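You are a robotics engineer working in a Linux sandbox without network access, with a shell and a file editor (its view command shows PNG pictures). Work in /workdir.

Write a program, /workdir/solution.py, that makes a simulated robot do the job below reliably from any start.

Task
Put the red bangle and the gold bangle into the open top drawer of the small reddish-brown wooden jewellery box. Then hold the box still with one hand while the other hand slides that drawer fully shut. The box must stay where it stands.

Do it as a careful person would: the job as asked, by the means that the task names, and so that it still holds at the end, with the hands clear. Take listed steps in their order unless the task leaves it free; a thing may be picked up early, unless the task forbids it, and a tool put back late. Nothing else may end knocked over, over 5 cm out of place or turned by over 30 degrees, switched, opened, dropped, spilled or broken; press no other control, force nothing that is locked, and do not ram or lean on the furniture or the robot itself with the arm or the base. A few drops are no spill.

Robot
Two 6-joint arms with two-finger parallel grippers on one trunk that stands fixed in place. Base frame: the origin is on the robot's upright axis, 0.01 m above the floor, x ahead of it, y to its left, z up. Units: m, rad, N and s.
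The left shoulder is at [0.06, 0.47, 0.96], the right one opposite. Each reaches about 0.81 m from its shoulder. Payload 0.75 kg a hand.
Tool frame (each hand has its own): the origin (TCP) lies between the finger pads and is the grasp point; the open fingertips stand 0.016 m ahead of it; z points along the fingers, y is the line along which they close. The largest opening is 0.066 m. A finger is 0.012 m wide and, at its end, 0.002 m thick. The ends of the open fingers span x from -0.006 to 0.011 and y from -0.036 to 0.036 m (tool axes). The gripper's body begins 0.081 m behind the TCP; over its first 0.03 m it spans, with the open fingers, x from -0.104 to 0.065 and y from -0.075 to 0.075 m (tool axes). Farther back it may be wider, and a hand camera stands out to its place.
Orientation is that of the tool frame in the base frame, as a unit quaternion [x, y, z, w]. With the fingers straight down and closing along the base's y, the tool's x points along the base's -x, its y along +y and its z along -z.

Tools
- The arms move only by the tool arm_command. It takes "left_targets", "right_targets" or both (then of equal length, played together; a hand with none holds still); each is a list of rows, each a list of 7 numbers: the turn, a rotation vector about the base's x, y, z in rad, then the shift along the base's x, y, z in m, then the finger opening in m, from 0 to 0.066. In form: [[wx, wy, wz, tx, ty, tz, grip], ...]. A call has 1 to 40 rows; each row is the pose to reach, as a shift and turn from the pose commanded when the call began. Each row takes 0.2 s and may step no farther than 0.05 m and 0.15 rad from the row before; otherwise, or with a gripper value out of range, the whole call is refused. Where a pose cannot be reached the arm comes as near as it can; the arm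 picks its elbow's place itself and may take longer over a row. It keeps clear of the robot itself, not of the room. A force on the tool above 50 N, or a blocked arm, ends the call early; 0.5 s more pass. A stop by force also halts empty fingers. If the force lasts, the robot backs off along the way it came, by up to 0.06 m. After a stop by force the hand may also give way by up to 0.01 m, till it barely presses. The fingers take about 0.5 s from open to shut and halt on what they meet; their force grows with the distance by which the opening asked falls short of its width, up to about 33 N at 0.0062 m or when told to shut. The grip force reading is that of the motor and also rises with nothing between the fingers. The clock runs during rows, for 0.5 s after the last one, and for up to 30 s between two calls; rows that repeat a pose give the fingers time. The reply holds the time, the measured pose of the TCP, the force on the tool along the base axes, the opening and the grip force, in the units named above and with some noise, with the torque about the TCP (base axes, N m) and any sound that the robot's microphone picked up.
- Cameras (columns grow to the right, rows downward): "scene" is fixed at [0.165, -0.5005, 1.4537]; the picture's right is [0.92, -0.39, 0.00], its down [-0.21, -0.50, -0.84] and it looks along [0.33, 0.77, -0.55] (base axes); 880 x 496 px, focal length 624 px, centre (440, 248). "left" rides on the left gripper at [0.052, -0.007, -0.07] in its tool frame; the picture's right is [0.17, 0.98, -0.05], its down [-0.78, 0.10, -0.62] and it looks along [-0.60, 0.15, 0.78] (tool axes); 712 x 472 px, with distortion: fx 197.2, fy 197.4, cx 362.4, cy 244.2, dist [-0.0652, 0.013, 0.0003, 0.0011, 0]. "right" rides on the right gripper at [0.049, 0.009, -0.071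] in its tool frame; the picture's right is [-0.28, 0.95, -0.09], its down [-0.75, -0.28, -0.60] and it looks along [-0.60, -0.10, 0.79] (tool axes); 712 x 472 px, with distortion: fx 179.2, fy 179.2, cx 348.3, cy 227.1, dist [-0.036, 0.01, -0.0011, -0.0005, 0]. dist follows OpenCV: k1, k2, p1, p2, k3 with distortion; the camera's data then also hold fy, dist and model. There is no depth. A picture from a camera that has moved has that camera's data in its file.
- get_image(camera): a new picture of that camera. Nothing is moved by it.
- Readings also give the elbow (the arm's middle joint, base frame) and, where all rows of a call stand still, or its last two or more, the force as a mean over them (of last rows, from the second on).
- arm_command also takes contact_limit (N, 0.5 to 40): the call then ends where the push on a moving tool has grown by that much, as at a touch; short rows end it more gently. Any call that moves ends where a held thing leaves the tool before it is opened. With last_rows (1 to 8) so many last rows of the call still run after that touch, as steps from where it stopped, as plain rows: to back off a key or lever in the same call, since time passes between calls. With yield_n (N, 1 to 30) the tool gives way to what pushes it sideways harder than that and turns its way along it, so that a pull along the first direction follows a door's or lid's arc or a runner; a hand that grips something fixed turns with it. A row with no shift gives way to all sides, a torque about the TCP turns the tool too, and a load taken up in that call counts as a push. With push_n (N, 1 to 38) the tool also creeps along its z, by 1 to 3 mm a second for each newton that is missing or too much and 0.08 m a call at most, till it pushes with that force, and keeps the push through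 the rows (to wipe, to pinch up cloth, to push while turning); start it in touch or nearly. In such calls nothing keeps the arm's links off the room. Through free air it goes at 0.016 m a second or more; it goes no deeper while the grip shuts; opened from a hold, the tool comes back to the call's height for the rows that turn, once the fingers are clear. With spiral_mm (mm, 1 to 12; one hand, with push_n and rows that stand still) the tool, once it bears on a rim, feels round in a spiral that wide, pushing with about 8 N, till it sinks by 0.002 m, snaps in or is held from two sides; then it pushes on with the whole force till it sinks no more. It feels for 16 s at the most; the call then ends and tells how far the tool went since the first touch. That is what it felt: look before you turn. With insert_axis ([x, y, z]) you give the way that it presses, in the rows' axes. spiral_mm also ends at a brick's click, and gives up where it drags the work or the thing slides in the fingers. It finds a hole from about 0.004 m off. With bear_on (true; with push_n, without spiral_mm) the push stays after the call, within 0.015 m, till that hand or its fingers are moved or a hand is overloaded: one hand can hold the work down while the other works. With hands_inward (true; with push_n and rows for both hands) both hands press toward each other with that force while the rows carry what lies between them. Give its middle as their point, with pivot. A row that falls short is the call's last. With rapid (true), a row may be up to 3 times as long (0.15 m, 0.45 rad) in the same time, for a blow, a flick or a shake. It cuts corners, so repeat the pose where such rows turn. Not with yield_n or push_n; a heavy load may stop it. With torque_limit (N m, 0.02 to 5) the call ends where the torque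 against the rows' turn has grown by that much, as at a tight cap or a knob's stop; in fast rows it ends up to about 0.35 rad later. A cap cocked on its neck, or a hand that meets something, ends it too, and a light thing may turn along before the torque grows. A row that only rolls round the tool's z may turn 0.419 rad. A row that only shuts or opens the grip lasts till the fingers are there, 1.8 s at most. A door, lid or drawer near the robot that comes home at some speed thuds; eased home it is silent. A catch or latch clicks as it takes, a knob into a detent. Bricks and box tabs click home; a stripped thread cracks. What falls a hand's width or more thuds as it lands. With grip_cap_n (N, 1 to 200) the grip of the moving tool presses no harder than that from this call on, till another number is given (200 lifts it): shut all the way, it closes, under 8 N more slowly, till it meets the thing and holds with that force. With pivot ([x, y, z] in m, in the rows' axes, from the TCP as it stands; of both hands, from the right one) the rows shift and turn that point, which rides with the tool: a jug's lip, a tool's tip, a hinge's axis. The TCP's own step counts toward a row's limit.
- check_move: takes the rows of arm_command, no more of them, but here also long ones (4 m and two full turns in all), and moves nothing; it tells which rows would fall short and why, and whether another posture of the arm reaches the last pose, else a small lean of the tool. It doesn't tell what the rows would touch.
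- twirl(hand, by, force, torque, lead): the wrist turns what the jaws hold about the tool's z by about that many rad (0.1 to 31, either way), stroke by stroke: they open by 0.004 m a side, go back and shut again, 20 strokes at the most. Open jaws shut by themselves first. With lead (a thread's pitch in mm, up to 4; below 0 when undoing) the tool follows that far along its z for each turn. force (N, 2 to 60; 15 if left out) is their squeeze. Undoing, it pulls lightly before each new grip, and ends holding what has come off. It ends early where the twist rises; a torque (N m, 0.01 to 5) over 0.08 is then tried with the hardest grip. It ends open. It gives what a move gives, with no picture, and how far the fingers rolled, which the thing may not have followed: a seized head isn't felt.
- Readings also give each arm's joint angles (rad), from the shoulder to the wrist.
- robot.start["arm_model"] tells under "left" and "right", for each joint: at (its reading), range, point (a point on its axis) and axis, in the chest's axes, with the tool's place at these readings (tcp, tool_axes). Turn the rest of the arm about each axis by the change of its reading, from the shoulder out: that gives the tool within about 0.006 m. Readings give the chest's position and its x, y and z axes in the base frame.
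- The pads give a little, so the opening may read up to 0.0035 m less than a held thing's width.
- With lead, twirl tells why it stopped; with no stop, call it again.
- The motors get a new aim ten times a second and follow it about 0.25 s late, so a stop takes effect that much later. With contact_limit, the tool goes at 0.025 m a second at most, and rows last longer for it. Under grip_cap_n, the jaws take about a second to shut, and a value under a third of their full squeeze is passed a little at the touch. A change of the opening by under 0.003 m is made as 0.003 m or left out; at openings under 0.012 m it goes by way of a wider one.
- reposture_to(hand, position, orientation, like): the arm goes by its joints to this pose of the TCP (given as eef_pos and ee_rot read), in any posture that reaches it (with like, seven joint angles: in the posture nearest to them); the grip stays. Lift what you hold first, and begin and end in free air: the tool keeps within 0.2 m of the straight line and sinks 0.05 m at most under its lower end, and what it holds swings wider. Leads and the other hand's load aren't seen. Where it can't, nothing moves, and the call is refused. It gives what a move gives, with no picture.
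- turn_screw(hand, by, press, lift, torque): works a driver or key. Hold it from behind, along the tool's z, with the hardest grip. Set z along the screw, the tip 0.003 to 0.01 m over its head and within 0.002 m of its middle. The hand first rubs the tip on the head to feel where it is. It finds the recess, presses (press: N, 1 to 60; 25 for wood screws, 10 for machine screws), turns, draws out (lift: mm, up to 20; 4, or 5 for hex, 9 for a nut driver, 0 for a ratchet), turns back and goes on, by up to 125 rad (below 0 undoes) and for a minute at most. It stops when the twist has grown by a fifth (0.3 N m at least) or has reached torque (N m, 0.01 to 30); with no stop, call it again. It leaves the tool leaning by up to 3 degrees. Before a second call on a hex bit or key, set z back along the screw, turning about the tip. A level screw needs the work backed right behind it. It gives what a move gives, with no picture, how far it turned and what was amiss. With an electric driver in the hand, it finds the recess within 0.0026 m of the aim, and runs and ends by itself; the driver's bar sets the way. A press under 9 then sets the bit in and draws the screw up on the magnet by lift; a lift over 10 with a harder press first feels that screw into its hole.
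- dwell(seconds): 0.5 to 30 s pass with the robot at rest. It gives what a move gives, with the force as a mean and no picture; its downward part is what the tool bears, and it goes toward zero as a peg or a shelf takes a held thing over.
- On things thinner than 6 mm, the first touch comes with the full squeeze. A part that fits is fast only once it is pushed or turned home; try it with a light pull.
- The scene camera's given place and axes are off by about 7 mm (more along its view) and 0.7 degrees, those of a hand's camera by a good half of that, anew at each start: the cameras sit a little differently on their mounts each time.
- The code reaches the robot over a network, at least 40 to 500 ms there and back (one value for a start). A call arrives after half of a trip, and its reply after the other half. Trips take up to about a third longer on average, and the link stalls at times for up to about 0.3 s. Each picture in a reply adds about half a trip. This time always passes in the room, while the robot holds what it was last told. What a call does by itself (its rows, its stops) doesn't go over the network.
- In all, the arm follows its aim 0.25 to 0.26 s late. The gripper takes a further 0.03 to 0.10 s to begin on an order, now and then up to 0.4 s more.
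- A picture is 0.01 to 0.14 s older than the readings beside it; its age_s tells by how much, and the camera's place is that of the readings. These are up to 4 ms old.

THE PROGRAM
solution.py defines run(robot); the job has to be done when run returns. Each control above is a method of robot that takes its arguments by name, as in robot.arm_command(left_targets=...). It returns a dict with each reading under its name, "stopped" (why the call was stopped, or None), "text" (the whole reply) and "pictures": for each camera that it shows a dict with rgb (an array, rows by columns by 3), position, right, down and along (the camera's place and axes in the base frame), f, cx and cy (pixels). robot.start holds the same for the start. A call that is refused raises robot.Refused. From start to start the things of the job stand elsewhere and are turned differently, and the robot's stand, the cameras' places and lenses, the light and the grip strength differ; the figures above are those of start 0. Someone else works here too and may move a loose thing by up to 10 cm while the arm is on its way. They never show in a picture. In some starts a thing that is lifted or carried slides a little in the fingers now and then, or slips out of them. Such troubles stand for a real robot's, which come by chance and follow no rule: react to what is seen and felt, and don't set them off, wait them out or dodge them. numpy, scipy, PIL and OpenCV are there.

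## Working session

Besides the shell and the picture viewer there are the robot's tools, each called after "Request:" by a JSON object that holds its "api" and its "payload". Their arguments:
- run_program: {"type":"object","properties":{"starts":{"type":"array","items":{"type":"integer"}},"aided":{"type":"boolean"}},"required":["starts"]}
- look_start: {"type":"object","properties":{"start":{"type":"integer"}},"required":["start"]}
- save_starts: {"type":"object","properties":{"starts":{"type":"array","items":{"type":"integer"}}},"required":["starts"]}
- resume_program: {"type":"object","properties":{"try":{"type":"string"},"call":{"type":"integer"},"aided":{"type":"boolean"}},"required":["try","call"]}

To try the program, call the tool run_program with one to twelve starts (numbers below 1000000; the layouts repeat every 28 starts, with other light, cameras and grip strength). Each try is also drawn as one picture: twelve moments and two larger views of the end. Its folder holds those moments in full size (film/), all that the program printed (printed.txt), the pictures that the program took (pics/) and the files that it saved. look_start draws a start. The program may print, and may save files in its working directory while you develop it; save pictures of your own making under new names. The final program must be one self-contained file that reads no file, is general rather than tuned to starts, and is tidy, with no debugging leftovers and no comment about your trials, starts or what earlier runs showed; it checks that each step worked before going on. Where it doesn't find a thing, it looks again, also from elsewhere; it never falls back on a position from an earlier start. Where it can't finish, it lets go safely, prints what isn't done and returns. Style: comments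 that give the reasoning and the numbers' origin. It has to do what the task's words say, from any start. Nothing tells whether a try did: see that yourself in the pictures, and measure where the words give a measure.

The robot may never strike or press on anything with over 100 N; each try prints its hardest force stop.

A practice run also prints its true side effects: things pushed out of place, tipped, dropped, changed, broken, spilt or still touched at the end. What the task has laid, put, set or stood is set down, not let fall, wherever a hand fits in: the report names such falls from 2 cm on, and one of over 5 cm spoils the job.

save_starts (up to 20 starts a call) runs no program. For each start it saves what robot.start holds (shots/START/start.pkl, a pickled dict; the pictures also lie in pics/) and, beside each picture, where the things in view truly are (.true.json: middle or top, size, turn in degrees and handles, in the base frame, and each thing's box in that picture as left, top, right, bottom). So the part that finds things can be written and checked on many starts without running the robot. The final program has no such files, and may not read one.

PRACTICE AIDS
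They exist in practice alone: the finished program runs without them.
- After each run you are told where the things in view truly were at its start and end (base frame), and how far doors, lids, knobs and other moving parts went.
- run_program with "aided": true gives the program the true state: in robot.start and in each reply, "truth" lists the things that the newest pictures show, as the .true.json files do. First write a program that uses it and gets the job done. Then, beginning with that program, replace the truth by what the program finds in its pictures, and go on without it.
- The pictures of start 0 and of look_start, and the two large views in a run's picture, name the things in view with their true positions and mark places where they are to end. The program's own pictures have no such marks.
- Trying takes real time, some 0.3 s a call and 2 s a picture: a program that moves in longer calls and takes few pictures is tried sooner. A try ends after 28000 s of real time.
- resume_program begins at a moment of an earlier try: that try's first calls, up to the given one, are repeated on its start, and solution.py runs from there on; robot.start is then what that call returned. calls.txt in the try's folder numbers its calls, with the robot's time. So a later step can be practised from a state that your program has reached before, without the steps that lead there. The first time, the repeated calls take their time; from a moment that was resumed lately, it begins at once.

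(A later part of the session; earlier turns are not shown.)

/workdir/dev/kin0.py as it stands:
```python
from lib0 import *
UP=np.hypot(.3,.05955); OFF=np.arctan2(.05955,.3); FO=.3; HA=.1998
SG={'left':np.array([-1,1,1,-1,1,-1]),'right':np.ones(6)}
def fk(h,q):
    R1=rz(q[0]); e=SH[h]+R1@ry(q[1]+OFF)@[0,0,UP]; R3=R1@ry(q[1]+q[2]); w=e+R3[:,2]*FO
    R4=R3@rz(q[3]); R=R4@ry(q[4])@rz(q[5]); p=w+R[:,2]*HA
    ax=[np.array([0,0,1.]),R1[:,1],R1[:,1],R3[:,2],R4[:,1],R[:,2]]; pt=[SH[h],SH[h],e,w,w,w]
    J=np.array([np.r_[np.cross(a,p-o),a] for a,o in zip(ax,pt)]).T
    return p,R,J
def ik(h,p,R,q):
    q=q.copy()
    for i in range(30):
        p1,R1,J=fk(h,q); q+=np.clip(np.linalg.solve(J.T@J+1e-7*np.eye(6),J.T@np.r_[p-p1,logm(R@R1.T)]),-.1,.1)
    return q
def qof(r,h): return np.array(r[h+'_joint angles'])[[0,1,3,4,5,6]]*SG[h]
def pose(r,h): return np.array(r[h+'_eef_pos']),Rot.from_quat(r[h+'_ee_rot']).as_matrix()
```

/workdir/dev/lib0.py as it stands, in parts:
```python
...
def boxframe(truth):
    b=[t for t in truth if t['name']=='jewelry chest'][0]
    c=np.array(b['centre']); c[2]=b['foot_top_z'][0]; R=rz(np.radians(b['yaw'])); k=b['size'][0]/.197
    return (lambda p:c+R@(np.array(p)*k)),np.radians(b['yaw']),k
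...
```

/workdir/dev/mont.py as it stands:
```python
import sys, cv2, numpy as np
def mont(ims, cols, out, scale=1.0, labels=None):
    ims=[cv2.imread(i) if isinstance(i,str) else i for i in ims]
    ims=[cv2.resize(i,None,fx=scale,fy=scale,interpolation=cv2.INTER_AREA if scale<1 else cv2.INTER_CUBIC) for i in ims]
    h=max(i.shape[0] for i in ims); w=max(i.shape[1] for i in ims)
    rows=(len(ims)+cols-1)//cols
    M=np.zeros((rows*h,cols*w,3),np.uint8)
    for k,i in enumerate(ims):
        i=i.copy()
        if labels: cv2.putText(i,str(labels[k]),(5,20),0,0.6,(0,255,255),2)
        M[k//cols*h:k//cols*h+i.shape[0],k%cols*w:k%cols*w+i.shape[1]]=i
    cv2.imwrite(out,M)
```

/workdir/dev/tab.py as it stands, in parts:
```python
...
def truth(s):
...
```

```bash
cd /workdir; python - <<'E'
import pickle,numpy as np
np.set_printoptions(linewidth=220,suppress=True,precision=0)
for s in (3,15):
    D=pickle.load(open(f'runs/005_start{s}/data.pkl','rb'))
    q0=D[0][1]; print(q0*1000)
    for j in range(6):
        E=[d for d in D if d[0]=='j%d'%j]
        print('j',j,'c-m',np.array([(d[1][j]-d[2][j])*1e3 for d in E]).round().astype(int))
    for d in D:
        if d[0] in('repost','dwell','down','up') and abs(d[1]-d[2]).max()<.3: print(d[0],(d[1]-d[2])*1e3,(d[3]-d[4])*1e3,d[5])
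    for t in ('step','back'):
        E=[d for d in D if d[0]==t]
        print(t,'z',' '.join('%.1f'%((d[4][2]-(.75 if s==3 else .769))*1e3) for d in E))
        print(t,'x',' '.join('%.1f'%((d[4][0]-.64)*1e3) for d in E))
        print(t,'Fz',' '.join('%.1f'%(d[5][2]) for d in E))
log=pickle.load(open('runs/005_start3/log.pkl','rb'))
base=set(log[1][1])
for t,r in log:
    for k in set(r)-base-{'arm_model','taken'}: print(t,k,':',r[k])
E
```

```text
[ 416.  813.  562.    0. 1367.   -0.]
j 0 c-m [ 4  4  4  4  4 -1 -3 -5 -5 -4 -5 -3 -5  4  3  3  4  3 -2]
j 1 c-m [-10  -7  -4  -3  -2 -15 -32 -49 -52 -68 -59 -65 -57 -36 -24  -9   4  -5 -35]
j 2 c-m [ -2 -15  -1  -7   5  -7  -1 -11 -11  -2 -13 -18   0  -7   8 -14   0  -1   3]
j 3 c-m [ 7  9  4  4  6 -1 -2 -5  1 -7  2 -6 -7  1  2  3  5  5 -2]
j 4 c-m [  9   9   5  10   4  -8  -8 -10 -10 -13 -16 -13  -5   5   4  12   4   3 -20]
j 5 c-m [ 0  5  6  2  0 -7 -3 -1  1 -4 -1 -1 -8  1  8  9  8  5 -3]
repost [ 3. -9. -5.  1. -6.  3.] [1. 2. 8.] [-27.4, -12.9, -8.5]
dwell [  3. -11.  -4.   1.  -5.   3.] [0. 2. 9.] [-28.5, -12.8, -7.2]
down [  2. -24.   2.   0.  -4.   2.] [ 1.  2. 15.] [11.1, 5.0, 2.7]
dwell [  2. -25.   3.   0.  -4.   2.] [ 1.  2. 15.] [11.5, 5.5, 3.2]
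dwell [  2. -25.   3.   0.  -4.   2.] [ 1.  2. 15.] [11.2, 5.8, 2.6]
dwell [  2. -25.   3.   0.  -4.   2.] [ 1.  2. 15.] [11.7, 5.0, 2.9]
up [ -0. -30. -32.  -1.  12.   3.] [ 1.  0. 30.] [-6.9, -2.4, -8.2]
dwell [ -0. -29. -33.  -1.  11.   3.] [ 2.  1. 30.] [-6.9, -3.2, -7.1]
dwell [ -0. -29. -33.  -1.  11.   3.] [ 2.  1. 30.] [-7.3, -2.7, -7.3]
dwell [ -0. -29. -33.  -1.  11.   3.] [ 2.  1. 30.] [-6.8, -2.1, -7.5]
step z 82.7 78.2 73.1 68.4 62.9 58.8 53.0 48.1 42.0 38.6 34.1 28.6 24.2 19.5 15.3 15.5 15.1 15.3 15.2
step x 5.7 5.9 5.6 5.6 5.7 5.9 5.9 5.7 5.3 6.2 5.8 5.7 5.6 5.5 4.8 6.0 7.1 8.3 9.3
step Fz 5.4 6.3 5.9 5.2 4.5 5.1 5.7 5.0 4.8 5.3 5.1 5.9 4.6 5.5 7.5 9.4 15.3 18.7 23.0
back z 15.1 15.1 15.4 15.0 15.4 15.4 15.1 15.4 15.1 15.4 16.0 18.4 23.2 28.4
back x 9.2 9.2 8.9 8.6 8.0 6.1 4.3 2.4 0.2 -2.0 -3.4 -4.7 -4.1 -3.9
back Fz 19.2 14.8 7.5 3.2 1.0 -0.3 -2.1 -3.7 -6.9 -7.2 -9.6 -8.6 -9.0 -8.3
[ 379.  799.  505.   -0. 1437.    0.]
j 0 c-m [ 6  4  5  5  1 -2 -6 -5 -3 -5 -5 -6 -3  2  1 -1  1  0 -8]
j 1 c-m [-13 -21  -7 -15 -21 -35 -52 -72 -65 -82 -56 -46 -58 -42 -22 -10  -7  -1 -32]
j 2 c-m [  2  -8  -9 -10 -13 -10  13  -6   9  -4 -21  -6 -30  -6  -5  -4  -7  -4  -5]
j 3 c-m [  0   6   0   6   6  -2  -3  -6  -4  -5  -4 -10  -9   2   2   4   0   1  -6]
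j 4 c-m [ 14 -15   7  13  -6 -14 -16  -6  -6 -14 -10 -12 -18   6  20  15  16   9  -2]
j 5 c-m [11  4  5  5  5 -4 -2  0 -9 -1 -2 -1 -6  4  4  1  3  2 -6]
repost [ 3. -9. -9. -2. -5. -2.] [1. 2. 9.] [-31.2, -12.5, -11.4]
dwell [  2. -14.   2.   1. -10.  -2.] [0. 2. 9.] [-31.2, -12.8, -11.6]
down [  0. -48.  -3.  -0. -10.  -1.] [ 5.  2. 31.] [30.7, 12.2, -0.2]
dwell [  0. -48.  -3.  -0.  -9.  -1.] [ 5.  2. 32.] [28.6, 12.0, 0.0]
dwell [  0. -48.  -3.  -0.  -9.  -1.] [ 5.  2. 32.] [28.5, 12.3, -0.7]
dwell [  0. -48.  -3.  -0.  -9.  -1.] [ 5.  2. 32.] [29.3, 13.3, -0.2]
up [ -0.   2. -67.   1.  29.  -3.] [ 2.  1. 21.] [-20.2, -8.6, -8.9]
dwell [  0.   1. -59.   1.  22.  -2.] [ 2.  1. 19.] [-22.0, -9.3, -10.2]
dwell [  0.   1. -59.   1.  22.  -2.] [ 2.  1. 19.] [-21.6, -9.9, -10.6]
dwell [  0.   1. -59.   1.  22.  -2.] [ 2.  1. 19.] [-22.8, -9.4, -10.3]
step z 89.5 83.3 79.1 74.1 69.4 64.3 58.3 54.3 49.2 43.9 37.7 32.5 27.3 22.8 18.7 18.6 18.5 18.5 18.5
step x 8.0 6.8 6.9 6.8 7.3 7.3 6.5 6.9 6.9 6.9 6.6 7.1 7.2 6.4 6.1 6.9 8.2 8.9 10.3
step Fz 6.5 5.3 5.7 5.1 6.2 5.5 5.0 6.0 5.0 5.2 4.7 5.7 5.2 5.9 6.6 10.9 12.7 17.8 19.7
back z 18.4 18.5 18.8 18.7 18.8 18.6 18.7 18.6 18.6 18.6 19.9 24.2 30.2 35.3
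back x 10.5 10.3 10.0 9.5 7.9 6.3 4.4 2.5 0.8 -1.2 -1.6 -1.7 -1.7 -1.6
back Fz 17.2 11.9 6.3 4.1 3.5 -0.4 -0.9 -3.7 -4.4 -7.2 -8.1 -8.2 -8.8 -8.9
 right joints allow a turn about the tool's z of : [2.967, -2.967]
j0 right joints allow a turn about the tool's z of : [2.967, -2.967]
j0 right joints allow a turn about the tool's z of : [2.967, -2.967]
j0 right joints allow a turn about the tool's z of : [2.967, -2.967]
j0 right joints allow a turn about the tool's z of : [2.967, -2.967]
j0 right joints allow a turn about the tool's z of : [2.967, -2.967]
j0 right joints allow a turn about the tool's z of : [2.967, -2.967]
j0 right joints allow a turn about the tool's z of : [2.967, -2.967]
j0 right joints allow a turn about the tool's z of : [2.967, -2.967]
j0 right joints allow a turn about the tool's z of : [2.967, -2.967]
j0 right joints allow a turn about the tool's z of : [2.967, -2.967]
j0 right joints allow a turn about the tool's z of : [2.967, -2.967]
j0 right joints allow a turn about the tool's z of : [2.967, -2.967]
j0 right joints allow a turn about the tool's z of : [2.967, -2.967]
j0 right joints allow a turn about the tool's z of : [2.967, -2.967]
j0 right joints allow a turn about the tool's z of : [2.967, -2.967]
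j0 right joints allow a turn about the tool's z of : [2.967, -2.967]
j0 right joints allow a turn about the tool's z of : [2.967, -2.967]
j0 right joints allow a turn about the tool's z of : [2.967, -2.967]
j0 right joints allow a turn about the tool's z of : [2.967, -2.967]
j1 right joints allow a turn about the tool's z of : [2.967, -2.967]
j1 right joints allow a turn about the tool's z of : [2.967, -2.967]
j1 right joints allow a turn about the tool's z of : [2.967, -2.967]
j1 right joints allow a turn about the tool's z of : [2.967, -2.967]
j1 right joints allow a turn about the tool's z of : [2.967, -2.967]
j1 right joints allow a turn about the tool's z of : [2.967, -2.967]
j1 right joints allow a turn about the tool's z of : [2.967, -2.967]
j1 right joints allow a turn about the tool's z of : [2.967, -2.967]
j1 right joints allow a turn about the tool's z of : [2.967, -2.967]
j1 right joints allow a turn about the tool's z of : [2.967, -2.967]
j1 right joints allow a turn about the tool's z of : [2.967, -2.967]
j1 right joints allow a turn about the tool's z of : [2.967, -2.967]
j1 right joints allow a turn about the tool's z of : [2.967, -2.967]
j1 right joints allow a turn about the tool's z of : [2.967, -2.967]
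j1 right joints allow a turn about the tool's z of : [2.967, -2.967]
j1 right joints allow a turn about the tool's z of : [2.967, -2.967]
j1 right joints allow a turn about the tool's z of : [2.967, -2.967]
j1 right joints allow a turn about the tool's z of : [2.967, -2.967]
j1 right joints allow a turn about the tool's z of : [2.967, -2.967]
j2 right joints allow a turn about the tool's z of : [2.967, -2.967]
j2 right joints allow a turn about the tool's z of : [2.967, -2.967]
j2 right joints allow a turn about the tool's z of : [2.967, -2.967]
j2 right joints allow a turn about the tool's z of : [2.967, -2.967]
j2 right joints allow a turn about the tool's z of : [2.967, -2.967]
j2 right joints allow a turn about the tool's z of : [2.967, -2.967]
j2 right joints allow a turn about the tool's z of : [2.967, -2.967]
j2 right joints allow a turn about the tool's z of : [2.967, -2.967]
j2 right joints allow a turn about the tool's z of : [2.967, -2.967]
j2 right joints allow a turn about the tool's z of : [2.967, -2.967]
j2 right joints allow a turn about the tool's z of : [2.967, -2.967]
j2 right joints allow a turn about the tool's z of : [2.967, -2.967]
j2 right joints allow a turn about the tool's z of : [2.967, -2.967]
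j2 right joints allow a turn about the tool's z of : [2.967, -2.967]
j2 right joints allow a turn about the tool's z of : [2.967, -2.967]
j2 right joints allow a turn about the tool's z of : [2.967, -2.967]
j2 right joints allow a turn about the tool's z of : [2.967, -2.967]
j2 right joints allow a turn about the tool's z of : [2.967, -2.967]
j2 right joints allow a turn about the tool's z of : [2.967, -2.967]
j3 right joints allow a turn about the tool's z of : [2.967, -2.967]
j3 right joints allow a turn about the tool's z of : [2.967, -2.967]
j3 right joints allow a turn about the tool's z of : [2.967, -2.967]
j3 right joints allow a turn about the tool's z of : [2.967, -2.967]
j3 right joints allow a turn about the tool's z of : [2.967, -2.967]
j3 right joints allow a turn about the tool's z of : [2.967, -2.967]
j3 right joints allow a turn about the tool's z of : [2.967, -2.967]
j3 right joints allow a turn about the tool's z of : [2.967, -2.967]
j3 right joints allow a turn about the tool's z of : [2.967, -2.967]
j3 right joints allow a turn about the tool's z of : [2.967, -2.967]
j3 right joints allow a turn about the tool's z of : [2.967, -2.967]
j3 right joints allow a turn about the tool's z of : [2.967, -2.967]
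j3 right joints allow a turn about the tool's z of : [2.967, -2.967]
j3 right joints allow a turn about the tool's z of : [2.967, -2.967]
j3 right joints allow a turn about the tool's z of : [2.967, -2.967]
j3 right joints allow a turn about the tool's z of : [2.967, -2.967]
j3 right joints allow a turn about the tool's z of : [2.967, -2.967]
j3 right joints allow a turn about the tool's z of : [2.967, -2.967]
j3 right joints allow a turn about the tool's z of : [2.967, -2.967]
j4 right joints allow a turn about the tool's z of : [2.967, -2.967]
j4 right joints allow a turn about the tool's z of : [2.967, -2.967]
j4 right joints allow a turn about the tool's z of : [2.967, -2.967]
j4 right joints allow a turn about the tool's z of : [2.967, -2.967]
j4 right joints allow a turn about the tool's z of : [2.967, -2.967]
j4 right joints allow a turn about the tool's z of : [2.967, -2.967]
j4 right joints allow a turn about the tool's z of : [2.967, -2.967]
j4 right joints allow a turn about the tool's z of : [2.967, -2.967]
j4 right joints allow a turn about the tool's z of : [2.967, -2.967]
j4 right joints allow a turn about the tool's z of : [2.967, -2.967]
j4 right joints allow a turn about the tool's z of : [2.967, -2.967]
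j4 right joints allow a turn about the tool's z of : [2.967, -2.967]
j4 right joints allow a turn about the tool's z of : [2.967, -2.967]
j4 right joints allow a turn about the tool's z of : [2.967, -2.967]
j4 right joints allow a turn about the tool's z of : [2.967, -2.967]
j4 right joints allow a turn about the tool's z of : [2.967, -2.967]
j4 right joints allow a turn about the tool's z of : [2.967, -2.967]
j4 right joints allow a turn about the tool's z of : [2.967, -2.967]
j4 right joints allow a turn about the tool's z of : [2.967, -2.967]
j5 right joints allow a turn about the tool's z of : [2.967, -2.967]
j5 right joints allow a turn about the tool's z of : [2.967, -2.967]
j5 right joints allow a turn about the tool's z of : [2.967, -2.967]
j5 right joints allow a turn about the tool's z of : [2.967, -2.967]
j5 right joints allow a turn about the tool's z of : [2.967, -3.142]
j5 right joints allow a turn about the tool's z of : [2.967, -2.967]
j5 right joints allow a turn about the tool's z of : [2.967, -2.967]
j5 right joints allow a turn about the tool's z of : [2.967, -2.967]
j5 right joints allow a turn about the tool's z of : [2.967, -2.967]
j5 right joints allow a turn about the tool's z of : [2.967, -2.967]
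j5 right joints allow a turn about the tool's z of : [2.967, -2.967]
j5 right joints allow a turn about the tool's z of : [2.967, -2.967]
j5 right joints allow a turn about the tool's z of : [2.967, -2.967]
j5 right joints allow a turn about the tool's z of : [2.967, -2.967]
j5 right joints allow a turn about the tool's z of : [2.967, -2.967]
j5 right joints allow a turn about the tool's z of : [2.967, -2.967]
j5 right joints allow a turn about the tool's z of : [2.967, -2.967]
j5 right joints allow a turn about the tool's z of : [2.967, -2.967]
j5 right joints allow a turn about the tool's z of : [2.967, -2.967]
down right joints allow a turn about the tool's z of : [2.967, -2.967]
up right joints allow a turn about the tool's z of : [2.967, -2.967]
over right hand out of reach, approached as far as the arm can : row 1 (row 1: the arm is stretched; short by 0.005 m and 0.0 rad)
over right joints allow a turn about the tool's z of : [2.967, -2.967]
down right joints allow a turn about the tool's z of : [2.967, -2.967]
step right joints allow a turn about the tool's z of : [2.967, -2.967]
step right joints allow a turn about the tool's z of : [2.967, -2.967]
step right joints allow a turn about the tool's z of : [2.967, -2.967]
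step right joints allow a turn about the tool's z of : [2.967, -2.967]
step right joints allow a turn about the tool's z of : [2.967, -2.967]
step right joints allow a turn about the tool's z of : [2.967, -2.967]
step right joints allow a turn about the tool's z of : [2.967, -2.967]
step right joints allow a turn about the tool's z of : [2.967, -2.967]
step right joints allow a turn about the tool's z of : [2.967, -2.967]
step right joints allow a turn about the tool's z of : [2.967, -2.967]
step right joints allow a turn about the tool's z of : [2.967, -2.967]
step right joints allow a turn about the tool's z of : [2.967, -2.967]
step right joints allow a turn about the tool's z of : [2.967, -2.967]
step right joints allow a turn about the tool's z of : [2.967, -2.967]
step right joints allow a turn about the tool's z of : [2.967, -2.967]
step right joints allow a turn about the tool's z of : [2.967, -2.967]
step right joints allow a turn about the tool's z of : [2.967, -2.967]
step right joints allow a turn about the tool's z of : [2.967, -2.967]
step right joints allow a turn about the tool's z of : [2.967, -2.967]
back right joints allow a turn about the tool's z of : [2.967, -2.967]
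back right joints allow a turn about the tool's z of : [2.967, -2.967]
back right joints allow a turn about the tool's z of : [2.967, -2.967]
back right joints allow a turn about the tool's z of : [2.967, -2.967]
back right joints allow a turn about the tool's z of : [2.967, -2.967]
back right joints allow a turn about the tool's z of : [2.967, -2.967]
back right joints allow a turn about the tool's z of : [2.967, -2.967]
back right joints allow a turn about the tool's z of : [2.967, -2.967]
back right joints allow a turn about the tool's z of : [2.967, -2.967]
back right joints allow a turn about the tool's z of : [2.967, -2.967]
back right joints allow a turn about the tool's z of : [2.967, -2.967]
back right joints allow a turn about the tool's z of : [2.967, -2.967]
back right joints allow a turn about the tool's z of : [2.967, -2.967]
back right joints allow a turn about the tool's z of : [2.967, -2.967]
up right joints allow a turn about the tool's z of : [2.967, -2.967]
contact stopped in row 1 (right hand) : the force on the tool changed by as much as was asked; the commanded pose now lies on the row's line, as far along as the tool got
contact right joints allow a turn about the tool's z of : [2.967, -2.967]
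push right_still pressing with : 10
push right joints allow a turn about the tool's z of : [2.967, -2.967]
up right joints allow a turn about the tool's z of : [2.967, -2.967]
```

```bash
cd /workdir; cat > dev/an1.py <<'E'
import sys; sys.path.insert(0,'dev')
from kin0 import *
from tab import truth
np.set_printoptions(linewidth=200,suppress=True,precision=3)
A={'left':[],'right':[]}; C=[]
for s in range(40):
    d=pickle.load(open(f'shots/{s}/start.pkl','rb'))
    for h in A:
        p,R=pose(d,h); c=d['pictures'][h]
        A[h].append(np.r_[R.T@(c['position']-p),R.T@c['along'],(R.T@c['right'])[0],c['f'],c['dist'][[0,1,4]],c['rgb'].shape[:2]])
    T=truth(s); W,yaw,k=boxframe([T['jewelry chest']]); c=d['pictures']['scene']
    im=np.log(cv2.GaussianBlur(c['rgb'].astype(np.float32),(0,0),2)+8)
    def col(p):
        q=np.array([c['right'],c['down'],c['along']])@(p-c['position']); u=q[:2]/q[2]*c['f']+[c['cx'],c['cy']]
        v=im[int(np.clip(u[1],0,495)),int(np.clip(u[0],0,879))]; return [v[0]-v[1],v[1]-v[2],np.exp(v[0])/100]
    g=min(T['bangles'],key=lambda q:q[1])
    C.append(col(W([0,0,.191]))+col(W([0,-.1,.146]))+col(np.array(g)))
    if 'dist' in c or c['rgb'].shape!=(496,880,3): print(s,'scene differs')
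for h in A:
    a=np.array(A[h]); print(h); print(a.min(0)); print(a.mean(0)); print(a.max(0))
np.set_printoptions(precision=2)
print('top / lining / table: logRG logGB R/100'); print(np.percentile(np.array(C),[0,5,25,50,75,95,100],axis=0))
E
python dev/an1.py
```

```text
left
[  0.044  -0.02   -0.072  -0.648   0.081   0.754   0.144 166.     -0.082  -0.015   0.    472.    712.   ]
[  0.05   -0.013  -0.069  -0.578   0.163   0.797   0.259 211.515  -0.047   0.01    0.    472.    712.   ]
[  0.055  -0.007  -0.066  -0.506   0.222   0.847   0.36  360.3    -0.004   0.025   0.    472.    712.   ]
right
[  0.043   0.006  -0.072  -0.652  -0.221   0.748  -0.361 172.9    -0.079  -0.021   0.    472.    712.   ]
[  0.05    0.013  -0.069  -0.588  -0.14    0.794  -0.258 219.495  -0.04    0.011   0.    472.    712.   ]
[  0.057   0.019  -0.066  -0.499  -0.075   0.85   -0.168 331.7    -0.003   0.034   0.    472.    712.   ]
top / lining / table: logRG logGB R/100
[[ 0.09 -0.02  0.72  0.39 -0.34  0.71  0.16  0.25  0.74]
 [ 0.29  0.03  0.84  0.45 -0.29  0.77  0.17  0.29  0.81]
 [ 0.44  0.14  1.05  0.58 -0.18  0.88  0.27  0.34  1.05]
 [ 0.51  0.2   1.19  0.67 -0.15  1.02  0.31  0.42  1.28]
 [ 0.55  0.29  1.44  0.72 -0.06  1.23  0.37  0.5   1.55]
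 [ 0.65  0.36  1.69  0.79  0.01  1.48  0.41  0.56  1.83]
 [ 0.69  0.38  1.8   0.84  0.76  1.65  0.42  0.67  2.21]]
```

```bash
cd /workdir; cat > parts/p1_base.py <<'E'
"""Put two bangles into the open top drawer of a jewellery box, hold the box, shut the drawer.

Seeing.   A block model of the box is fitted to the edges in every picture. One Kalman filter
          holds the box's pose and size together with the pose errors of the three cameras, so
          each picture of the box also tells where that hand truly is. Bangles are found as
          rings on the plane on which the box stands.
Planning. Grasps, set-downs, viewpoints and the two closing poses are chosen among sampled
          poses by reach and by clearance from the box, the table, the other arm and all
          places that were not seen to be empty.
Moving.   The arms are soft and their joints have play, and the force reading is mostly
          friction. So the play is taken up joint by joint, and a touch is known by the
          measured position no longer following the command.
"""
import itertools

import cv2
import numpy as np
from scipy import ndimage
from scipy.spatial.transform import Rotation

HANDS = ("left", "right")
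UP = np.array([0.0, 0.0, 1.0])


class Failed(Exception):
    """A step did not work; the text says which."""


# ---------------------------------------------------------------- small geometry

def turn(vector):
    """Rotation matrix (or matrices) of a rotation vector (or vectors)."""
    return Rotation.from_rotvec(vector).as_matrix()


def turn_of(matrix):
    return Rotation.from_matrix(matrix).as_rotvec()


def about(axis, angle):
    """Rotation about the axis "x", "y" or "z"; the angle may be an array."""
    return turn(np.multiply.outer(angle, np.eye(3)["xyz".index(axis)]))


def norm(vectors):
    return np.linalg.norm(vectors, axis=-1)


def unit(vectors):
    return vectors / (norm(vectors)[..., None] + 1e-12)


def ramp(value, zero, one):
    """0 at `zero`, 1 at `one`, straight in between and level beyond."""
    return np.clip((value - zero) / (one - zero), 0.0, 1.0)


def combinations(*choices):
    """All combinations of the choices, as one array per choice."""
    return np.array(list(itertools.product(*choices)), float).T


def circle(count):
    """Unit vectors round the z axis."""
    angle = np.arange(count) * 2 * np.pi / count
    return np.stack([np.cos(angle), np.sin(angle), np.zeros(count)], -1)


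def block_distance(points, low, high):
    """Distance of points from an upright block, below zero inside it."""
    beyond = np.maximum(low - points, points - high)
    return norm(np.maximum(beyond, 0)) + np.minimum(beyond.max(-1), 0)


E
cat > parts/p2_model.py <<'E'
# ---------------------------------------------------------------- shapes

# The box's proportions, measured from pictures of it, for a box 0.197 m wide. Its true size is
# fitted as a scale, which the bangles share. Axes: x to the right as one faces the drawers,
# y toward the back, z up; the origin is the middle of its foot.
HALF_W, HALF_D, HEIGHT = 0.0985, 0.073, 0.191
BOARD = 0.007
FRONT_X, FRONT_Y, FRONT_Z = 0.088, (-0.070, -0.064), (0.140, 0.180)  # top drawer's front, shut
TRAY_X, TRAY_Y, TRAY_Z = 0.080, (-0.063, 0.058), (0.146, 0.172)      # its inside, floor to rim
LINING_WALL = 0.003
KNOB_Z = 0.160
FULL_TRAVEL = 0.098
RING_RADIUS, TUBE_RADIUS = 0.0297, 0.0038                            # a bangle is a torus
# The dresser grows with the box: its top is this high at scale 1, give or take the robot's
# stand. That only guides the first search; the cameras and the fingers measure the height.
DRESSER_HEIGHT = 0.774
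OTHER, WOOD, LINING = 0, 1, 2


def box_blocks():
    """The box as blocks: rows of x, y and z ranges, material, and 1 if part of the drawer."""
    inner, under = HALF_W - BOARD, HEIGHT - BOARD
    outer, bottom = TRAY_X + LINING_WALL, TRAY_Z[0] - LINING_WALL
    return np.array([
        (-HALF_W, HALF_W, -HALF_D, HALF_D, under, HEIGHT, WOOD, 0),
        (-HALF_W, -inner, FRONT_Y[0], HALF_D, 0, under, WOOD, 0),
        (inner, HALF_W, FRONT_Y[0], HALF_D, 0, under, WOOD, 0),
        (-inner, inner, HALF_D - BOARD, HALF_D, 0, under, WOOD, 0),
        (-inner, inner, FRONT_Y[0], HALF_D, 0, FRONT_Z[0], WOOD, 0),
        (-FRONT_X, FRONT_X, *FRONT_Y, *FRONT_Z, WOOD, 1),
        (-outer, outer, FRONT_Y[1], TRAY_Y[1], bottom, TRAY_Z[0], LINING, 1),
        (-outer, -TRAY_X, FRONT_Y[1], TRAY_Y[1], *TRAY_Z, LINING, 1),
        (TRAY_X, outer, FRONT_Y[1], TRAY_Y[1], *TRAY_Z, LINING, 1),
        (-outer, outer, FRONT_Y[1], TRAY_Y[0], *TRAY_Z, LINING, 1),
        (-outer, outer, TRAY_Y[1], TRAY_Y[1] + LINING_WALL, bottom, TRAY_Z[1], LINING, 1),
        (-0.006, 0.006, FRONT_Y[0] - 0.014, FRONT_Y[0], KNOB_Z - 0.006, KNOB_Z + 0.006, OTHER, 1)])


def box_edges(spacing=0.007):
    """Points on the box's telling edges: place, direction, and 1 if part of the drawer."""
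    lines = []
    for y in (-HALF_D, HALF_D):
        lines.append(((-HALF_W, y, HEIGHT), (HALF_W, y, HEIGHT), 0))
    lines.append(((-HALF_W, -HALF_D, HEIGHT - BOARD), (HALF_W, -HALF_D, HEIGHT - BOARD), 0))
    lines.append(((-HALF_W, HALF_D, 0), (HALF_W, HALF_D, 0), 0))
    for y, z in itertools.product(FRONT_Y, FRONT_Z):
        lines.append(((-FRONT_X, y, z), (FRONT_X, y, z), 1))
    for side in (-1, 1):
        x = side * HALF_W
        lines += [((x, -HALF_D, z), (x, HALF_D, z), 0) for z in (0, HEIGHT)]
        lines += [((x, y, 0), (x, y, HEIGHT - BOARD), 0) for y in (FRONT_Y[0], HALF_D)]
        x = side * FRONT_X
        lines += [((x, y, FRONT_Z[0]), (x, y, FRONT_Z[1]), 1) for y in FRONT_Y]
        outer = TRAY_X + LINING_WALL
        for x, z in ((outer, TRAY_Z[1]), (outer, TRAY_Z[0] - LINING_WALL), (TRAY_X, TRAY_Z[0])):
            lines.append(((side * x, TRAY_Y[0], z), (side * x, TRAY_Y[1], z), 1))
    rows = []
    for start, end, slides in lines:
        span = np.subtract(end, start)
        count = round(norm(span) / spacing)
        rows += [np.r_[start + span * (i + 0.5) / count, unit(span), slides] for i in range(count)]
    rows = np.array(rows)
    return rows[:, :3], rows[:, 3:6], rows[:, 6]


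BLOCKS = box_blocks()
EDGE_POINTS, EDGE_WAYS, EDGE_SLIDES = box_edges()


class Box:
    """The jewellery box at a pose: x, y, z of its foot, yaw, scale, drawer travel (unscaled)."""

    def __init__(self, pose):
        self.origin = np.array(pose[:3])
        self.yaw, self.scale, self.travel = pose[3:6]
        self.axes = about("z", self.yaw)
        self.table = self.origin[2]
        self.pull = np.array([0, -self.travel, 0])
        self.low = BLOCKS[:, 0:6:2] + np.outer(BLOCKS[:, 7], self.pull)
        self.high = BLOCKS[:, 1:6:2] + np.outer(BLOCKS[:, 7], self.pull)

    def world(self, points):
        return self.origin + self.scale * np.asarray(points) @ self.axes.T

    def local(self, points):
        return (points - self.origin) @ self.axes / self.scale

    def first_hit(self, eye, points):
        """For sight lines to the points: the share of the way at which each meets the box
        (infinite if it never does) and the material there."""
        eye = self.local(eye)
        way = (self.local(points) - eye)[:, None] + 1e-12
        one, two = (self.low - eye) / way, (self.high - eye) / way
        enter, leave = np.minimum(one, two).max(-1), np.maximum(one, two).min(-1)
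        enter = np.where((enter < leave) & (enter > 0), enter, np.inf)
        share = enter.min(1)
        return share, np.where(np.isfinite(share), BLOCKS[enter.argmin(1), 6], OTHER).astype(int)

    def hides(self, eye, points):
        return (1 - self.first_hit(eye, points)[0]) * norm(points - eye) > 0.001

    def distance(self, points):
        points = self.local(points)
        return self.scale * np.min(
            [block_distance(points, low, high) for low, high in zip(self.low, self.high)], 0)


# The hand, in its tool frame: the task's figures, and the outline seen in pictures of it.
TIP = np.array([0.003, 0.0, 0.016])   # middle of the fingers' ends
TIP_HALF = 0.006
WIDE_OPEN = 0.066


def hand_parts(opening):
    """The hand as convex parts, each a stack of rectangles (z, x from, x to, y from, y to)."""
    parts = []
    for side in (-1, 1):
        face = side * opening / 2
        parts.append([(TIP[2], TIP[0] - TIP_HALF, TIP[0] + TIP_HALF, face, face + side * 0.002),
                      (-0.040, -0.028, 0.028, face, face + side * 0.024),
                      (-0.055, -0.028, 0.028, face, face + side * 0.026)])
        parts.append([(-0.055, -0.022, 0.022, face, face + side * 0.036),
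                      (-0.081, -0.022, 0.022, face, face + side * 0.042)])
    return parts + [
        [(-0.081, -0.030, 0.030, -0.075, 0.075), (-0.095, -0.030, 0.030, -0.075, 0.075)],  # rail
        [(-0.095, -0.034, 0.026, -0.030, 0.030), (-0.215, -0.030, 0.030, -0.030, 0.030)],  # wrist
        [(-0.096, -0.106, -0.060, -0.023, 0.023), (-0.135, -0.112, -0.030, -0.023, 0.023)],  # housing
        [(-0.062, 0.044, 0.070, -0.030, 0.030), (-0.090, 0.030, 0.070, -0.030, 0.030)]]    # camera


def hand_outline(opening):
    """Points along the edges of each part of the hand, closest on the fingers."""
    outlines = []
    for part in hand_parts(opening):
        spacing = 0.006 if part[0][0] > 0 else 0.02
        points = []
        for one, two in zip(part, part[1:]):
            for z, x0, x1, y0, y1 in np.linspace(one, two, 2 + int((one[0] - two[0]) / spacing)):
                points += itertools.product(np.linspace(x0, x1, 2 + int((x1 - x0) / 0.035)),
                                            np.linspace(y0, y1, 2 + int(abs(y1 - y0) / 0.03)), [z])
        outlines.append(np.array(points))
    return outlines


E
cat > parts/p3_vision.py <<'E'
# ---------------------------------------------------------------- pictures

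class Camera:
    """A camera at its given place. An `error` is the turn about `pivot` and the shift (six
    numbers, along `frame`) by which it truly lies off that place."""

    def __init__(self, picture, pivot=None, frame=None):
        self.position = np.array(picture["position"], float)
        self.axes = np.array([picture["right"], picture["down"], picture["along"]], float).T
        self.focal = np.array([picture["f"], picture.get("fy", picture["f"])])
        self.centre = np.array([picture["cx"], picture["cy"]]) - 0.5
        self.dist = np.array(picture.get("dist", np.zeros(5)), float)
        self.size = np.array(np.shape(picture["rgb"])[1::-1])
        self.pivot = self.position if pivot is None else pivot
        self.frame = self.axes if frame is None else frame
        self.error = np.zeros(6)
        # The lens polynomial folds back far off the axis; beyond that nothing is in view.
        r2 = np.linspace(0, 3, 301) ** 2
        rising = 1 + r2 * (3 * self.dist[0] + r2 * (5 * self.dist[1] + 7 * r2 * self.dist[4]))
        self.widest = r2[np.cumprod(rising > 0.1) > 0].max()

    def true_pose(self, error=None):
        error = self.error if error is None else error
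        twist = turn(self.frame @ error[:3])
        eye = self.pivot + twist @ (self.position - self.pivot) + self.frame @ error[3:]
        return eye, twist @ self.axes

    @property
    def eye(self):
        return self.true_pose()[0]

    def lens(self, local):
        """Pixels of points given in the camera's axes, and whether they are in the picture."""
        flat = local[..., :2] / np.maximum(local[..., 2:], 1e-3)
        r2 = (flat ** 2).sum(-1)
        inside = (r2 < self.widest) & (local[..., 2] > 0.02)
        flat = flat * np.sqrt(np.minimum(1, self.widest / (r2 + 1e-12)))[..., None]
        x, y, r2 = flat[..., 0], flat[..., 1], np.minimum(r2, self.widest)
        k1, k2, p1, p2, k3 = self.dist
        radial = 1 + r2 * (k1 + r2 * (k2 + r2 * k3))
        bent = np.stack([x * radial + 2 * p1 * x * y + p2 * (r2 + 2 * x * x),
                         y * radial + p1 * (r2 + 2 * y * y) + 2 * p2 * x * y], -1)
        pixels = bent * self.focal + self.centre
        return pixels, inside & ((pixels > 2) & (pixels < self.size - 3)).all(-1)

    def project(self, points, error=None):
        eye, axes = self.true_pose(error)
        return self.lens((points - eye) @ axes)


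class View(Camera):
    """A picture with its camera. Colours are kept as log brightness, log red/green and
    log green/blue: shadows hardly change the last two, and a colour cast only shifts them."""

    def __init__(self, name, picture, pivot=None, frame=None):
        super().__init__(picture, pivot, frame)
        self.name = name
        smooth = cv2.GaussianBlur(np.asarray(picture["rgb"], np.float32), (0, 0), 0.7)
        red, green, blue = np.log(smooth + 8).transpose(2, 0, 1)  # 8 tames the grain in the dark
        self.colours = np.dstack([(red + green + blue) / 3, red - green, green - blue])
        self.robot_mask = np.zeros(red.shape, np.uint8)

    def mask_out(self, parts):
        """Marks the pixels that these convex parts of the robot cover."""
        for points in parts:
            local = (points - self.position) @ self.axes
            pixels = self.lens(local[local[:, 2] > 0.005])[0]
            if len(pixels) > 2:
                cv2.fillConvexPoly(self.robot_mask, cv2.convexHull(pixels.astype(np.int32)), 1)

    def unmasked(self, pixels):
        column, row = np.moveaxis(np.clip(pixels.round().astype(int), 0, self.size - 1), -1, 0)
        return self.robot_mask[row, column] == 0

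    def sample(self, pixels):
        """Colours at a two-dimensional array of pixels."""
        return cv2.remap(self.colours, pixels.astype(np.float32), None, cv2.INTER_LINEAR,
                         borderMode=cv2.BORDER_REPLICATE)


# A change of hue tells more than one of brightness, which any shadow makes.
CONTRAST = np.array([1.0, 2.5, 2.5], np.float32)


def hue_and_saturation(colours):
    """Hue in degrees: about -13 for the lining, 25 for the box and 53 for the dresser."""
    return (np.degrees(np.arctan2(colours[..., 2], colours[..., 1])),
            np.hypot(colours[..., 1], colours[..., 2]))


def likeness(colours):
    """How well colours suit OTHER, WOOD and LINING, with room for colour casts."""
    hue, saturation = hue_and_saturation(colours)
    tinted = ramp(saturation, 0.1, 0.3)
    return np.stack([np.ones_like(hue), tinted * ramp(hue, -12, 8) * ramp(hue, 55, 36),
                     tinted * ramp(hue, -55, -35) * ramp(hue, 22, 2)], -1)


class Profiles:
    """The colours along short lines across an expected outline, and the steps in them."""

    def __init__(self, view, pixels, normals, pitch, reach):
        self.normals, self.pitch, self.reach = normals, pitch, reach
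        self.offsets = np.arange(-reach, reach + 1)
        across = (normals * pitch[:, None])[:, None]
        along = across[..., ::-1] * (1, -1)
        lines = pixels[:, None] + self.offsets[:, None] * across
        self.colours = np.mean([view.sample(lines + s * along) for s in (-2, -1, 0, 1, 2)], 0)
        self.usable = view.unmasked(lines) & ((lines > 1) & (lines < view.size - 2)).all(-1)
        slope = ndimage.gaussian_filter1d(self.colours, 1.0, 1, order=1, mode="nearest")
        slope = norm(slope * CONTRAST)
        before, after = np.roll(slope, 1, 1), np.roll(slope, -1, 1)
        peak = (slope >= before) & (slope > after) & self.usable
        self.steps = peak * slope ** 2 / (slope ** 2 + 0.06 ** 2)  # wood grain stays under 0.06
        bend = np.minimum(before + after - 2 * slope, -1e-6)
        self.places = self.offsets + peak * 0.5 * (before - after) / bend

    def beside(self, offset):
        """The colours this many steps farther along each line."""
        return self.colours[:, np.clip(self.offsets + self.reach + offset, 0, 2 * self.reach)]

    def jacobian(self, outline, state):
        """How far each point of outline(state) moves along its line, per unit of the state."""
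        here = outline(state)
        moves = [outline(state + 1e-5 * way) - here for way in np.eye(len(state))]
        return (np.array(moves) * self.normals).sum(-1).T / (1e-5 * self.pitch[:, None])


def align(profiles, strength, jacobian, prior_offset, prior_cov, starts):
    """The change of state that lays an outline on the picture's edges.

    Neighbouring edges make false minima, so many starts drawn from the prior are pulled toward
    nearby edges with a shrinking capture range, and the one with the best support wins.
    Returns the change, its information matrix and each point's support (0 to 1).
    """
    # Neighbouring points share the model's errors, so each counts only as one with an error of
    # three steps would.
    point_weight = 1 / 3.0 ** 2
    prior = np.linalg.inv(prior_cov)
    draws = np.random.default_rng(0).standard_normal((starts, len(prior)))
    states = prior_offset + draws @ np.linalg.cholesky(prior_cov).T
    states[0] = 0
    rows = np.arange(len(jacobian))
    outer = jacobian[:, :, None] * jacobian[:, None]
    for width in (6.0, 4.0, 2.5, 1.5) if starts > 1 else (2.0, 1.5):
        kernel = np.exp(-0.5 * (np.subtract.outer(profiles.offsets, profiles.offsets) / width) ** 2)
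        kernel[:, [0, -1]] = 0
        near = strength @ kernel
        target = (strength * profiles.places) @ kernel / (near + 1e-9)
        for _ in range(4):
            at = np.clip((states @ jacobian.T).round().astype(int) + profiles.reach,
                         0, 2 * profiles.reach)
            support = np.minimum(near[rows, at], 1)
            weight = point_weight * support / (support + 0.3)
            information = np.tensordot(weight, outer, 1)
            pull = (weight * target[rows, at]) @ jacobian + prior @ prior_offset
            states = np.linalg.solve(information + prior, pull[..., None])[..., 0]
    off = states - prior_offset
    best = np.argmax(support.sum(1) - 0.5 * np.einsum("si,ij,sj->s", off, prior, off))
    return states[best], information[best], support[best]


# ---------------------------------------------------------------- finding the box

def visible_edges(view, box, error):
    """The box's edge points in sight: indices, pixels, normals, pixels per metre, and the
    materials on their two sides."""
    eye = view.true_pose(error)[0]
    points = box.world(EDGE_POINTS + np.outer(EDGE_SLIDES, box.pull))
    pixels, inside = view.project(points, error)
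    index = np.flatnonzero(inside & view.unmasked(pixels) & ~box.hides(eye, points))
    points, pixels, ways = points[index], pixels[index], EDGE_WAYS[index] @ box.axes.T
    aside = 0.0015 * unit(np.cross(ways, points - eye))
    along = unit(view.project(points + 0.001 * ways, error)[0] - pixels)
    across = view.project(points + aside, error)[0] - pixels
    across -= along * (across * along).sum(-1, keepdims=True)
    sides = [box.first_hit(eye, points + side * aside)[1] for side in (-1, 1)]
    return index, pixels, unit(across), norm(across) / 0.0015, sides


def fit_box(view, prior, prior_cov):
    """Fits twelve numbers, the box's pose and the camera's error, to one picture.

    Returns them, their information matrix, the share of the outline that lies on fitting
    edges, and the number of outline points in sight.
    """
    state = prior.copy()
    for starts, reach in ((150, 45), (20, 15), (1, 8)):
        index, pixels, normals, zoom, sides = visible_edges(view, Box(state), state[6:])
        outline_points = sides[0] != sides[1]
        if outline_points.sum() < 12:
            return prior, np.zeros((12, 12)), 0.0, 0
        profiles = Profiles(view, pixels, normals, np.clip(0.0006 * zoom, 1, 3), reach)
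        rows = np.arange(len(index))
        one, two = likeness(profiles.beside(-3)), likeness(profiles.beside(3))
        suits = one[rows, :, sides[0]] * two[rows, :, sides[1]]
        # Where the materials differ, the same colour on both sides speaks against a step.
        for side, colour in ((sides[0], two), (sides[1], one)):
            suits *= 1 - 0.6 * colour[rows, :, side] * (outline_points & (side != OTHER))[:, None]
        # Creases within one material are rounded and shiny, so they count less.
        strength = profiles.steps * (0.25 + 0.75 * suits) * np.where(outline_points, 1, 0.25)[:, None]

        def outline(numbers):
            box = Box(numbers)
            points = box.world(EDGE_POINTS[index] + np.outer(EDGE_SLIDES[index], box.pull))
            return view.project(points, numbers[6:])[0]

        change, information, support = align(profiles, strength, profiles.jacobian(outline, state),
                                             prior - state, prior_cov, starts)
        state = state + change
    return state, information, support[outline_points].mean(), outline_points.sum()


def box_guesses(view, count=10):
    """Rough poses of the box, from anywhere in the arms' reach: a top of its wood's colour,
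    redder than what lies around it, with the lining's colour before one long side."""
    blurred = cv2.GaussianBlur(view.colours, (0, 0), 2)
    like = likeness(blurred)
    edges = np.hypot(*[norm(cv2.Sobel(blurred, -1, *order) * CONTRAST) for order in ((1, 0), (0, 1))])
    edges = cv2.GaussianBlur(ramp(edges / 8, 0.02, 0.1), (0, 0), 2)
    top = combinations((-0.08, -0.03, 0.03, 0.08), (-0.055, 0, 0.055), [HEIGHT]).T
    tray = combinations((-0.06, -0.02, 0.02, 0.06), (-0.135, -0.1), [TRAY_Z[1]]).T
    rim = EDGE_POINTS[:, 2] >= FRONT_Z[1]
    rim = (EDGE_POINTS - np.outer(EDGE_SLIDES, (0, FULL_TRAVEL, 0)))[rim][::4]
    x, y, yaw, scale = combinations(np.arange(0.3, 0.85, 0.0125), np.arange(-0.6, 0.6, 0.0125),
                                    [0], (0.96, 1.04, 1.12))
    poses = np.stack([x, y, DRESSER_HEIGHT * scale - 0.01, yaw, scale, x * 0 + FULL_TRAVEL], 1)

    def mean_of(image, points):
        points = poses[:, None, :3] + poses[:, 4, None, None] * (points @ about("z", -poses[:, 3]))
        pixels, inside = view.project(points)
        column, row = np.moveaxis(np.clip(pixels.round().astype(int), 0, view.size - 1), -1, 0)
        return np.where(inside & view.unmasked(pixels), image[row, column], 0.25).mean(1)

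    plain_wood = like[..., WOOD] * (1 - edges)
    poses = poses[np.argsort(-mean_of(plain_wood, 0.05 * circle(8) + HEIGHT * UP))[:1500]]
    yaws = np.radians(np.arange(-180, 180, 10))
    poses = np.repeat(poses, len(yaws), 0)
    poses[:, 3] = np.resize(yaws, len(poses))
    score = mean_of(plain_wood, top) + mean_of(like[..., LINING], tray) + 1.5 * mean_of(edges, rim)
    guesses = []
    for _ in range(count):
        best = poses[score.argmax()]
        guesses.append(best)
        score[(norm(poses[:, :2] - best[:2]) < 0.04) & (np.cos(poses[:, 3] - best[3]) > 0.95)] = -1
    return guesses


E
cat > dev/common.py <<'E'
import sys,glob,pickle,json,time,os
sys.path.insert(0,'/workdir/dev')
src=''.join(open(f).read() for f in sorted(glob.glob('/workdir/parts/p*.py')))
open('/workdir/dev/sol.py','w').write(src)
import sol
from sol import *
from mont import mont
from tab import truth
np.set_printoptions(linewidth=200,suppress=True,precision=3)
def truebox(things):
    if isinstance(things,dict): things=[things['jewelry chest'],things['jewelry chest top drawer']]
    b=[t for t in things if t['name']=='jewelry chest'][0]; d=[t for t in things if t['name']=='jewelry chest top drawer'][0]
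    k=sum(b['size'])/(.197+.146+.191); h=np.array(d['handles'][0])-b['centre']
    return np.array([*b['centre'][:2],b['foot_top_z'][0],(np.radians(b['yaw'])+np.arctan2(h[0],-h[1]))/2,k,d['now']/k])
def rpose(r,h): return np.array(r[h+'_eef_pos']),Rotation.from_quat(r[h+'_ee_rot']).as_matrix()
def overlay(view,rgb,box,err,z=1,crop=None):
    im=cv2.resize(np.ascontiguousarray(rgb[...,::-1]),None,fx=z,fy=z,interpolation=cv2.INTER_CUBIC)
    cs,_=cv2.findContours(cv2.resize(view.robot_mask,None,fx=z,fy=z),cv2.RETR_LIST,cv2.CHAIN_APPROX_NONE); cv2.drawContours(im,cs,-1,(255,128,0),1)
    idx,px,n,zoom,sides=visible_edges(view,box,err)
    for p,a,b in zip(px,*sides):
        cv2.circle(im,tuple((((p+.5)*z-.5)*8).round().astype(int).tolist()),10,(0,255,0) if a!=b else (0,255,255),-1,cv2.LINE_AA,3)
    if crop:
        c=((view.project(box.world([0,-.04,.11]),err)[0])*z).astype(int); im=cv2.getRectSubPix(im,(crop,crop),(float(c[0]),float(c[1])))
    return im
E
cat > dev/t_scene.py <<'E'
from common import *
ims=[]
for s in map(int,sys.argv[1:]):
    d=pickle.load(open(f'shots/{s}/start.pkl','rb')); tb=truebox(truth(s)); t0=time.time()
    v=View('scene',d['pictures']['scene']); res=[]
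    for g in box_guesses(v):
        cov=np.diag(np.r_[.02,.02,.008,.1,.04,.004,[.007]*3,.004,.004,.008]**2); cov[2,2]+=(.774*.04)**2; cov[2,4]=cov[4,2]=.774*.04**2
        st,inf,sh,n=fit_box(v,np.r_[g,np.zeros(6)],cov); res.append((sh*n**.5,sh,n,st))
    i=int(np.argmax([r[0] for r in res])); _,sh,n,st=res[i]; e=st[:6]-tb
    print(s,i,'%.2f'%sh,n,(e*[1e3,1e3,1e3,57.3,100,1e3]).round(1),' '.join('%.2f'%r[1] for r in res),'%.1fs'%(time.time()-t0))
    ims.append(overlay(v,d['pictures']['scene']['rgb'],Box(st),st[6:],2.5,620))
mont(ims[:6],3,'dev/m1.png',1,sys.argv[1:])
E
python dev/t_scene.py 13 20 16 5 12 26 0 1 2 3 4 6 7 8 9 10 11 14 15 17 18 19 21 22 23 24 25 27 28 29 30 31
```

```text
13 0 0.73 201 [-2.6 12.1  2.5  0.1 -0.5  7. ] 0.73 0.72 0.73 0.72 0.71 0.14 0.72 0.69 0.28 0.15 1.2s
20 8 0.64 209 [  5.1 -20.3  -8.6   0.4   0.    4.4] 0.63 0.62 0.62 0.34 0.32 0.30 0.63 0.27 0.64 0.19 0.9s
16 4 0.73 212 [-11.6  -3.    0.4  -0.1  -1.    3.5] 0.71 0.32 0.72 0.69 0.73 0.71 0.20 0.13 0.31 0.73 1.1s
5 5 0.73 215 [ 2.   4.  -6.7 -0.3 -0.3  3.7] 0.72 0.72 0.71 0.72 0.70 0.73 0.72 0.72 0.71 0.71 1.0s
12 3 0.64 208 [ 3.1  7.2 -2.5  0.2  0.5  3.1] 0.64 0.61 0.37 0.64 0.64 0.63 0.31 0.28 0.31 0.34 1.1s
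26 0 0.63 216 [  6.2   0.4 -12.2  -0.7  -0.5   3.3] 0.63 0.23 0.61 0.62 0.61 0.26 0.18 0.16 0.18 0.23 0.9s
0 4 0.76 205 [ -1.8 -16.7  -0.9  -0.8  -1.5   5. ] 0.75 0.74 0.75 0.72 0.76 0.71 0.19 0.75 0.74 0.13 1.1s
1 1 0.75 200 [11.9  4.4 -7.8 -0.4 -1.5  6.2] 0.74 0.75 0.73 0.71 0.71 0.71 0.24 0.75 0.24 0.23 0.9s
2 2 0.71 197 [ -1.1  -8.5 -11.6   0.4  -1.1   5.4] 0.71 0.70 0.71 0.70 0.69 0.70 0.71 0.14 0.70 0.16 1.0s
3 1 0.65 251 [  6.4 -11.8   3.   -0.2  -0.7   2.2] 0.64 0.65 0.64 0.64 0.22 0.27 0.24 0.62 0.48 0.25 0.9s
4 4 0.57 209 [ 7.9 -9.7 -6.7 -0.5 -0.8  5.1] 0.35 0.34 0.34 0.24 0.57 0.32 0.27 0.56 0.31 0.25 1.0s
6 1 0.59 214 [13.6  7.1 -1.2 -0.1 -0.9  3.2] 0.58 0.59 0.58 0.58 0.13 0.58 0.22 0.30 0.58 0.58 0.9s
7 4 0.80 217 [  8.1  11.8 -12.9   0.4  -2.2   5.2] 0.78 0.78 0.79 0.79 0.80 0.78 0.80 0.16 0.16 0.17 0.9s
8 3 0.67 207 [  0.9 -21.8  -4.6  -0.2  -1.2   7.4] 0.37 0.67 0.65 0.67 0.22 0.23 0.65 0.36 0.30 0.20 1.1s
9 0 0.74 202 [ 12.8   9.5 -11.7  -1.2  -1.4   5.3] 0.74 0.73 0.73 0.74 0.74 0.74 0.70 0.72 0.21 0.19 0.9s
10 9 0.66 209 [-1.7  1.8 -6.5  0.5 -0.4  3.5] 0.65 0.64 0.65 0.65 0.65 0.63 0.40 0.62 0.23 0.66 1.0s
11 1 0.66 212 [ 7.4 -3.7 -9.4 -0.5 -0.5  2.9] 0.66 0.66 0.66 0.65 0.66 0.66 0.65 0.15 0.65 0.17 0.9s
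14 5 0.63 255 [ 1.4  2.7  4.3 -0.   0.3  8.4] 0.64 0.65 0.58 0.51 0.30 0.63 0.20 0.64 0.18 0.64 1.0s
15 7 0.64 210 [11.1 -4.7 -8.9 -0.6 -1.1  3.1] 0.63 0.61 0.63 0.63 0.63 0.32 0.30 0.64 0.62 0.60 1.0s
17 5 0.64 269 [ -3.  -10.1  -8.8   1.2  -0.4   3.3] 0.66 0.64 0.46 0.50 0.66 0.64 0.65 0.63 0.48 0.63 0.9s
18 3 0.75 214 [ 23.    9.4 -13.4  -0.   -0.4   3.6] 0.73 0.74 0.72 0.75 0.73 0.72 0.72 0.73 0.75 0.72 0.9s
19 5 0.67 251 [  2.9 -16.3 -10.6   0.   -1.2   5. ] 0.67 0.67 0.26 0.64 0.28 0.67 0.67 0.66 0.15 0.68 0.9s
21 3 0.51 212 [-1.1 -5.1 -7.7 -0.3 -1.1  3.2] 0.25 0.50 0.51 0.51 0.25 0.26 0.24 0.15 0.18 0.50 1.0s
22 1 0.71 255 [11.7 20.3 -8.5 -0.4 -1.5  7.3] 0.71 0.71 0.71 0.69 0.70 0.39 0.71 0.70 0.70 0.67 1.0s
23 8 0.67 213 [ 12.1   0.8 -12.   -0.7  -1.2   4.1] 0.66 0.66 0.67 0.67 0.66 0.62 0.26 0.67 0.67 0.63 1.1s
24 7 0.69 248 [ -0.8  -2.4 -13.    0.3  -0.6   3.7] 0.69 0.43 0.69 0.68 0.66 0.42 0.43 0.69 0.50 0.33 0.9s
25 4 0.55 214 [-0.7 10.  -8.9  0.5 -0.3  4.1] 0.55 0.55 0.38 0.53 0.55 0.24 0.54 0.25 0.40 0.55 1.0s
27 1 0.55 198 [ -4.6 -17.4 -14.4   0.1  -2.1   1.4] 0.55 0.55 0.55 0.33 0.41 0.41 0.27 0.43 0.22 0.23 0.9s
28 8 0.72 198 [-1.3 -4.5 -3.3  0.1 -1.6  5.6] 0.71 0.71 0.29 0.70 0.73 0.17 0.72 0.20 0.72 0.71 1.0s
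29 9 0.69 206 [ 1.8  8.2 -7.1 -0.5 -1.   5.2] 0.69 0.66 0.65 0.66 0.67 0.68 0.63 0.46 0.66 0.69 0.9s
30 3 0.66 256 [-1.5 -4.6 -8.  -1.2 -0.6  4.2] 0.69 0.68 0.68 0.66 0.67 0.68 0.69 0.15 0.67 0.65 0.9s
31 3 0.62 246 [ 20.1 -12.   -3.4  -0.5  -1.6   1.8] 0.61 0.61 0.61 0.62 0.60 0.61 0.31 0.28 0.22 0.20 0.9s
```

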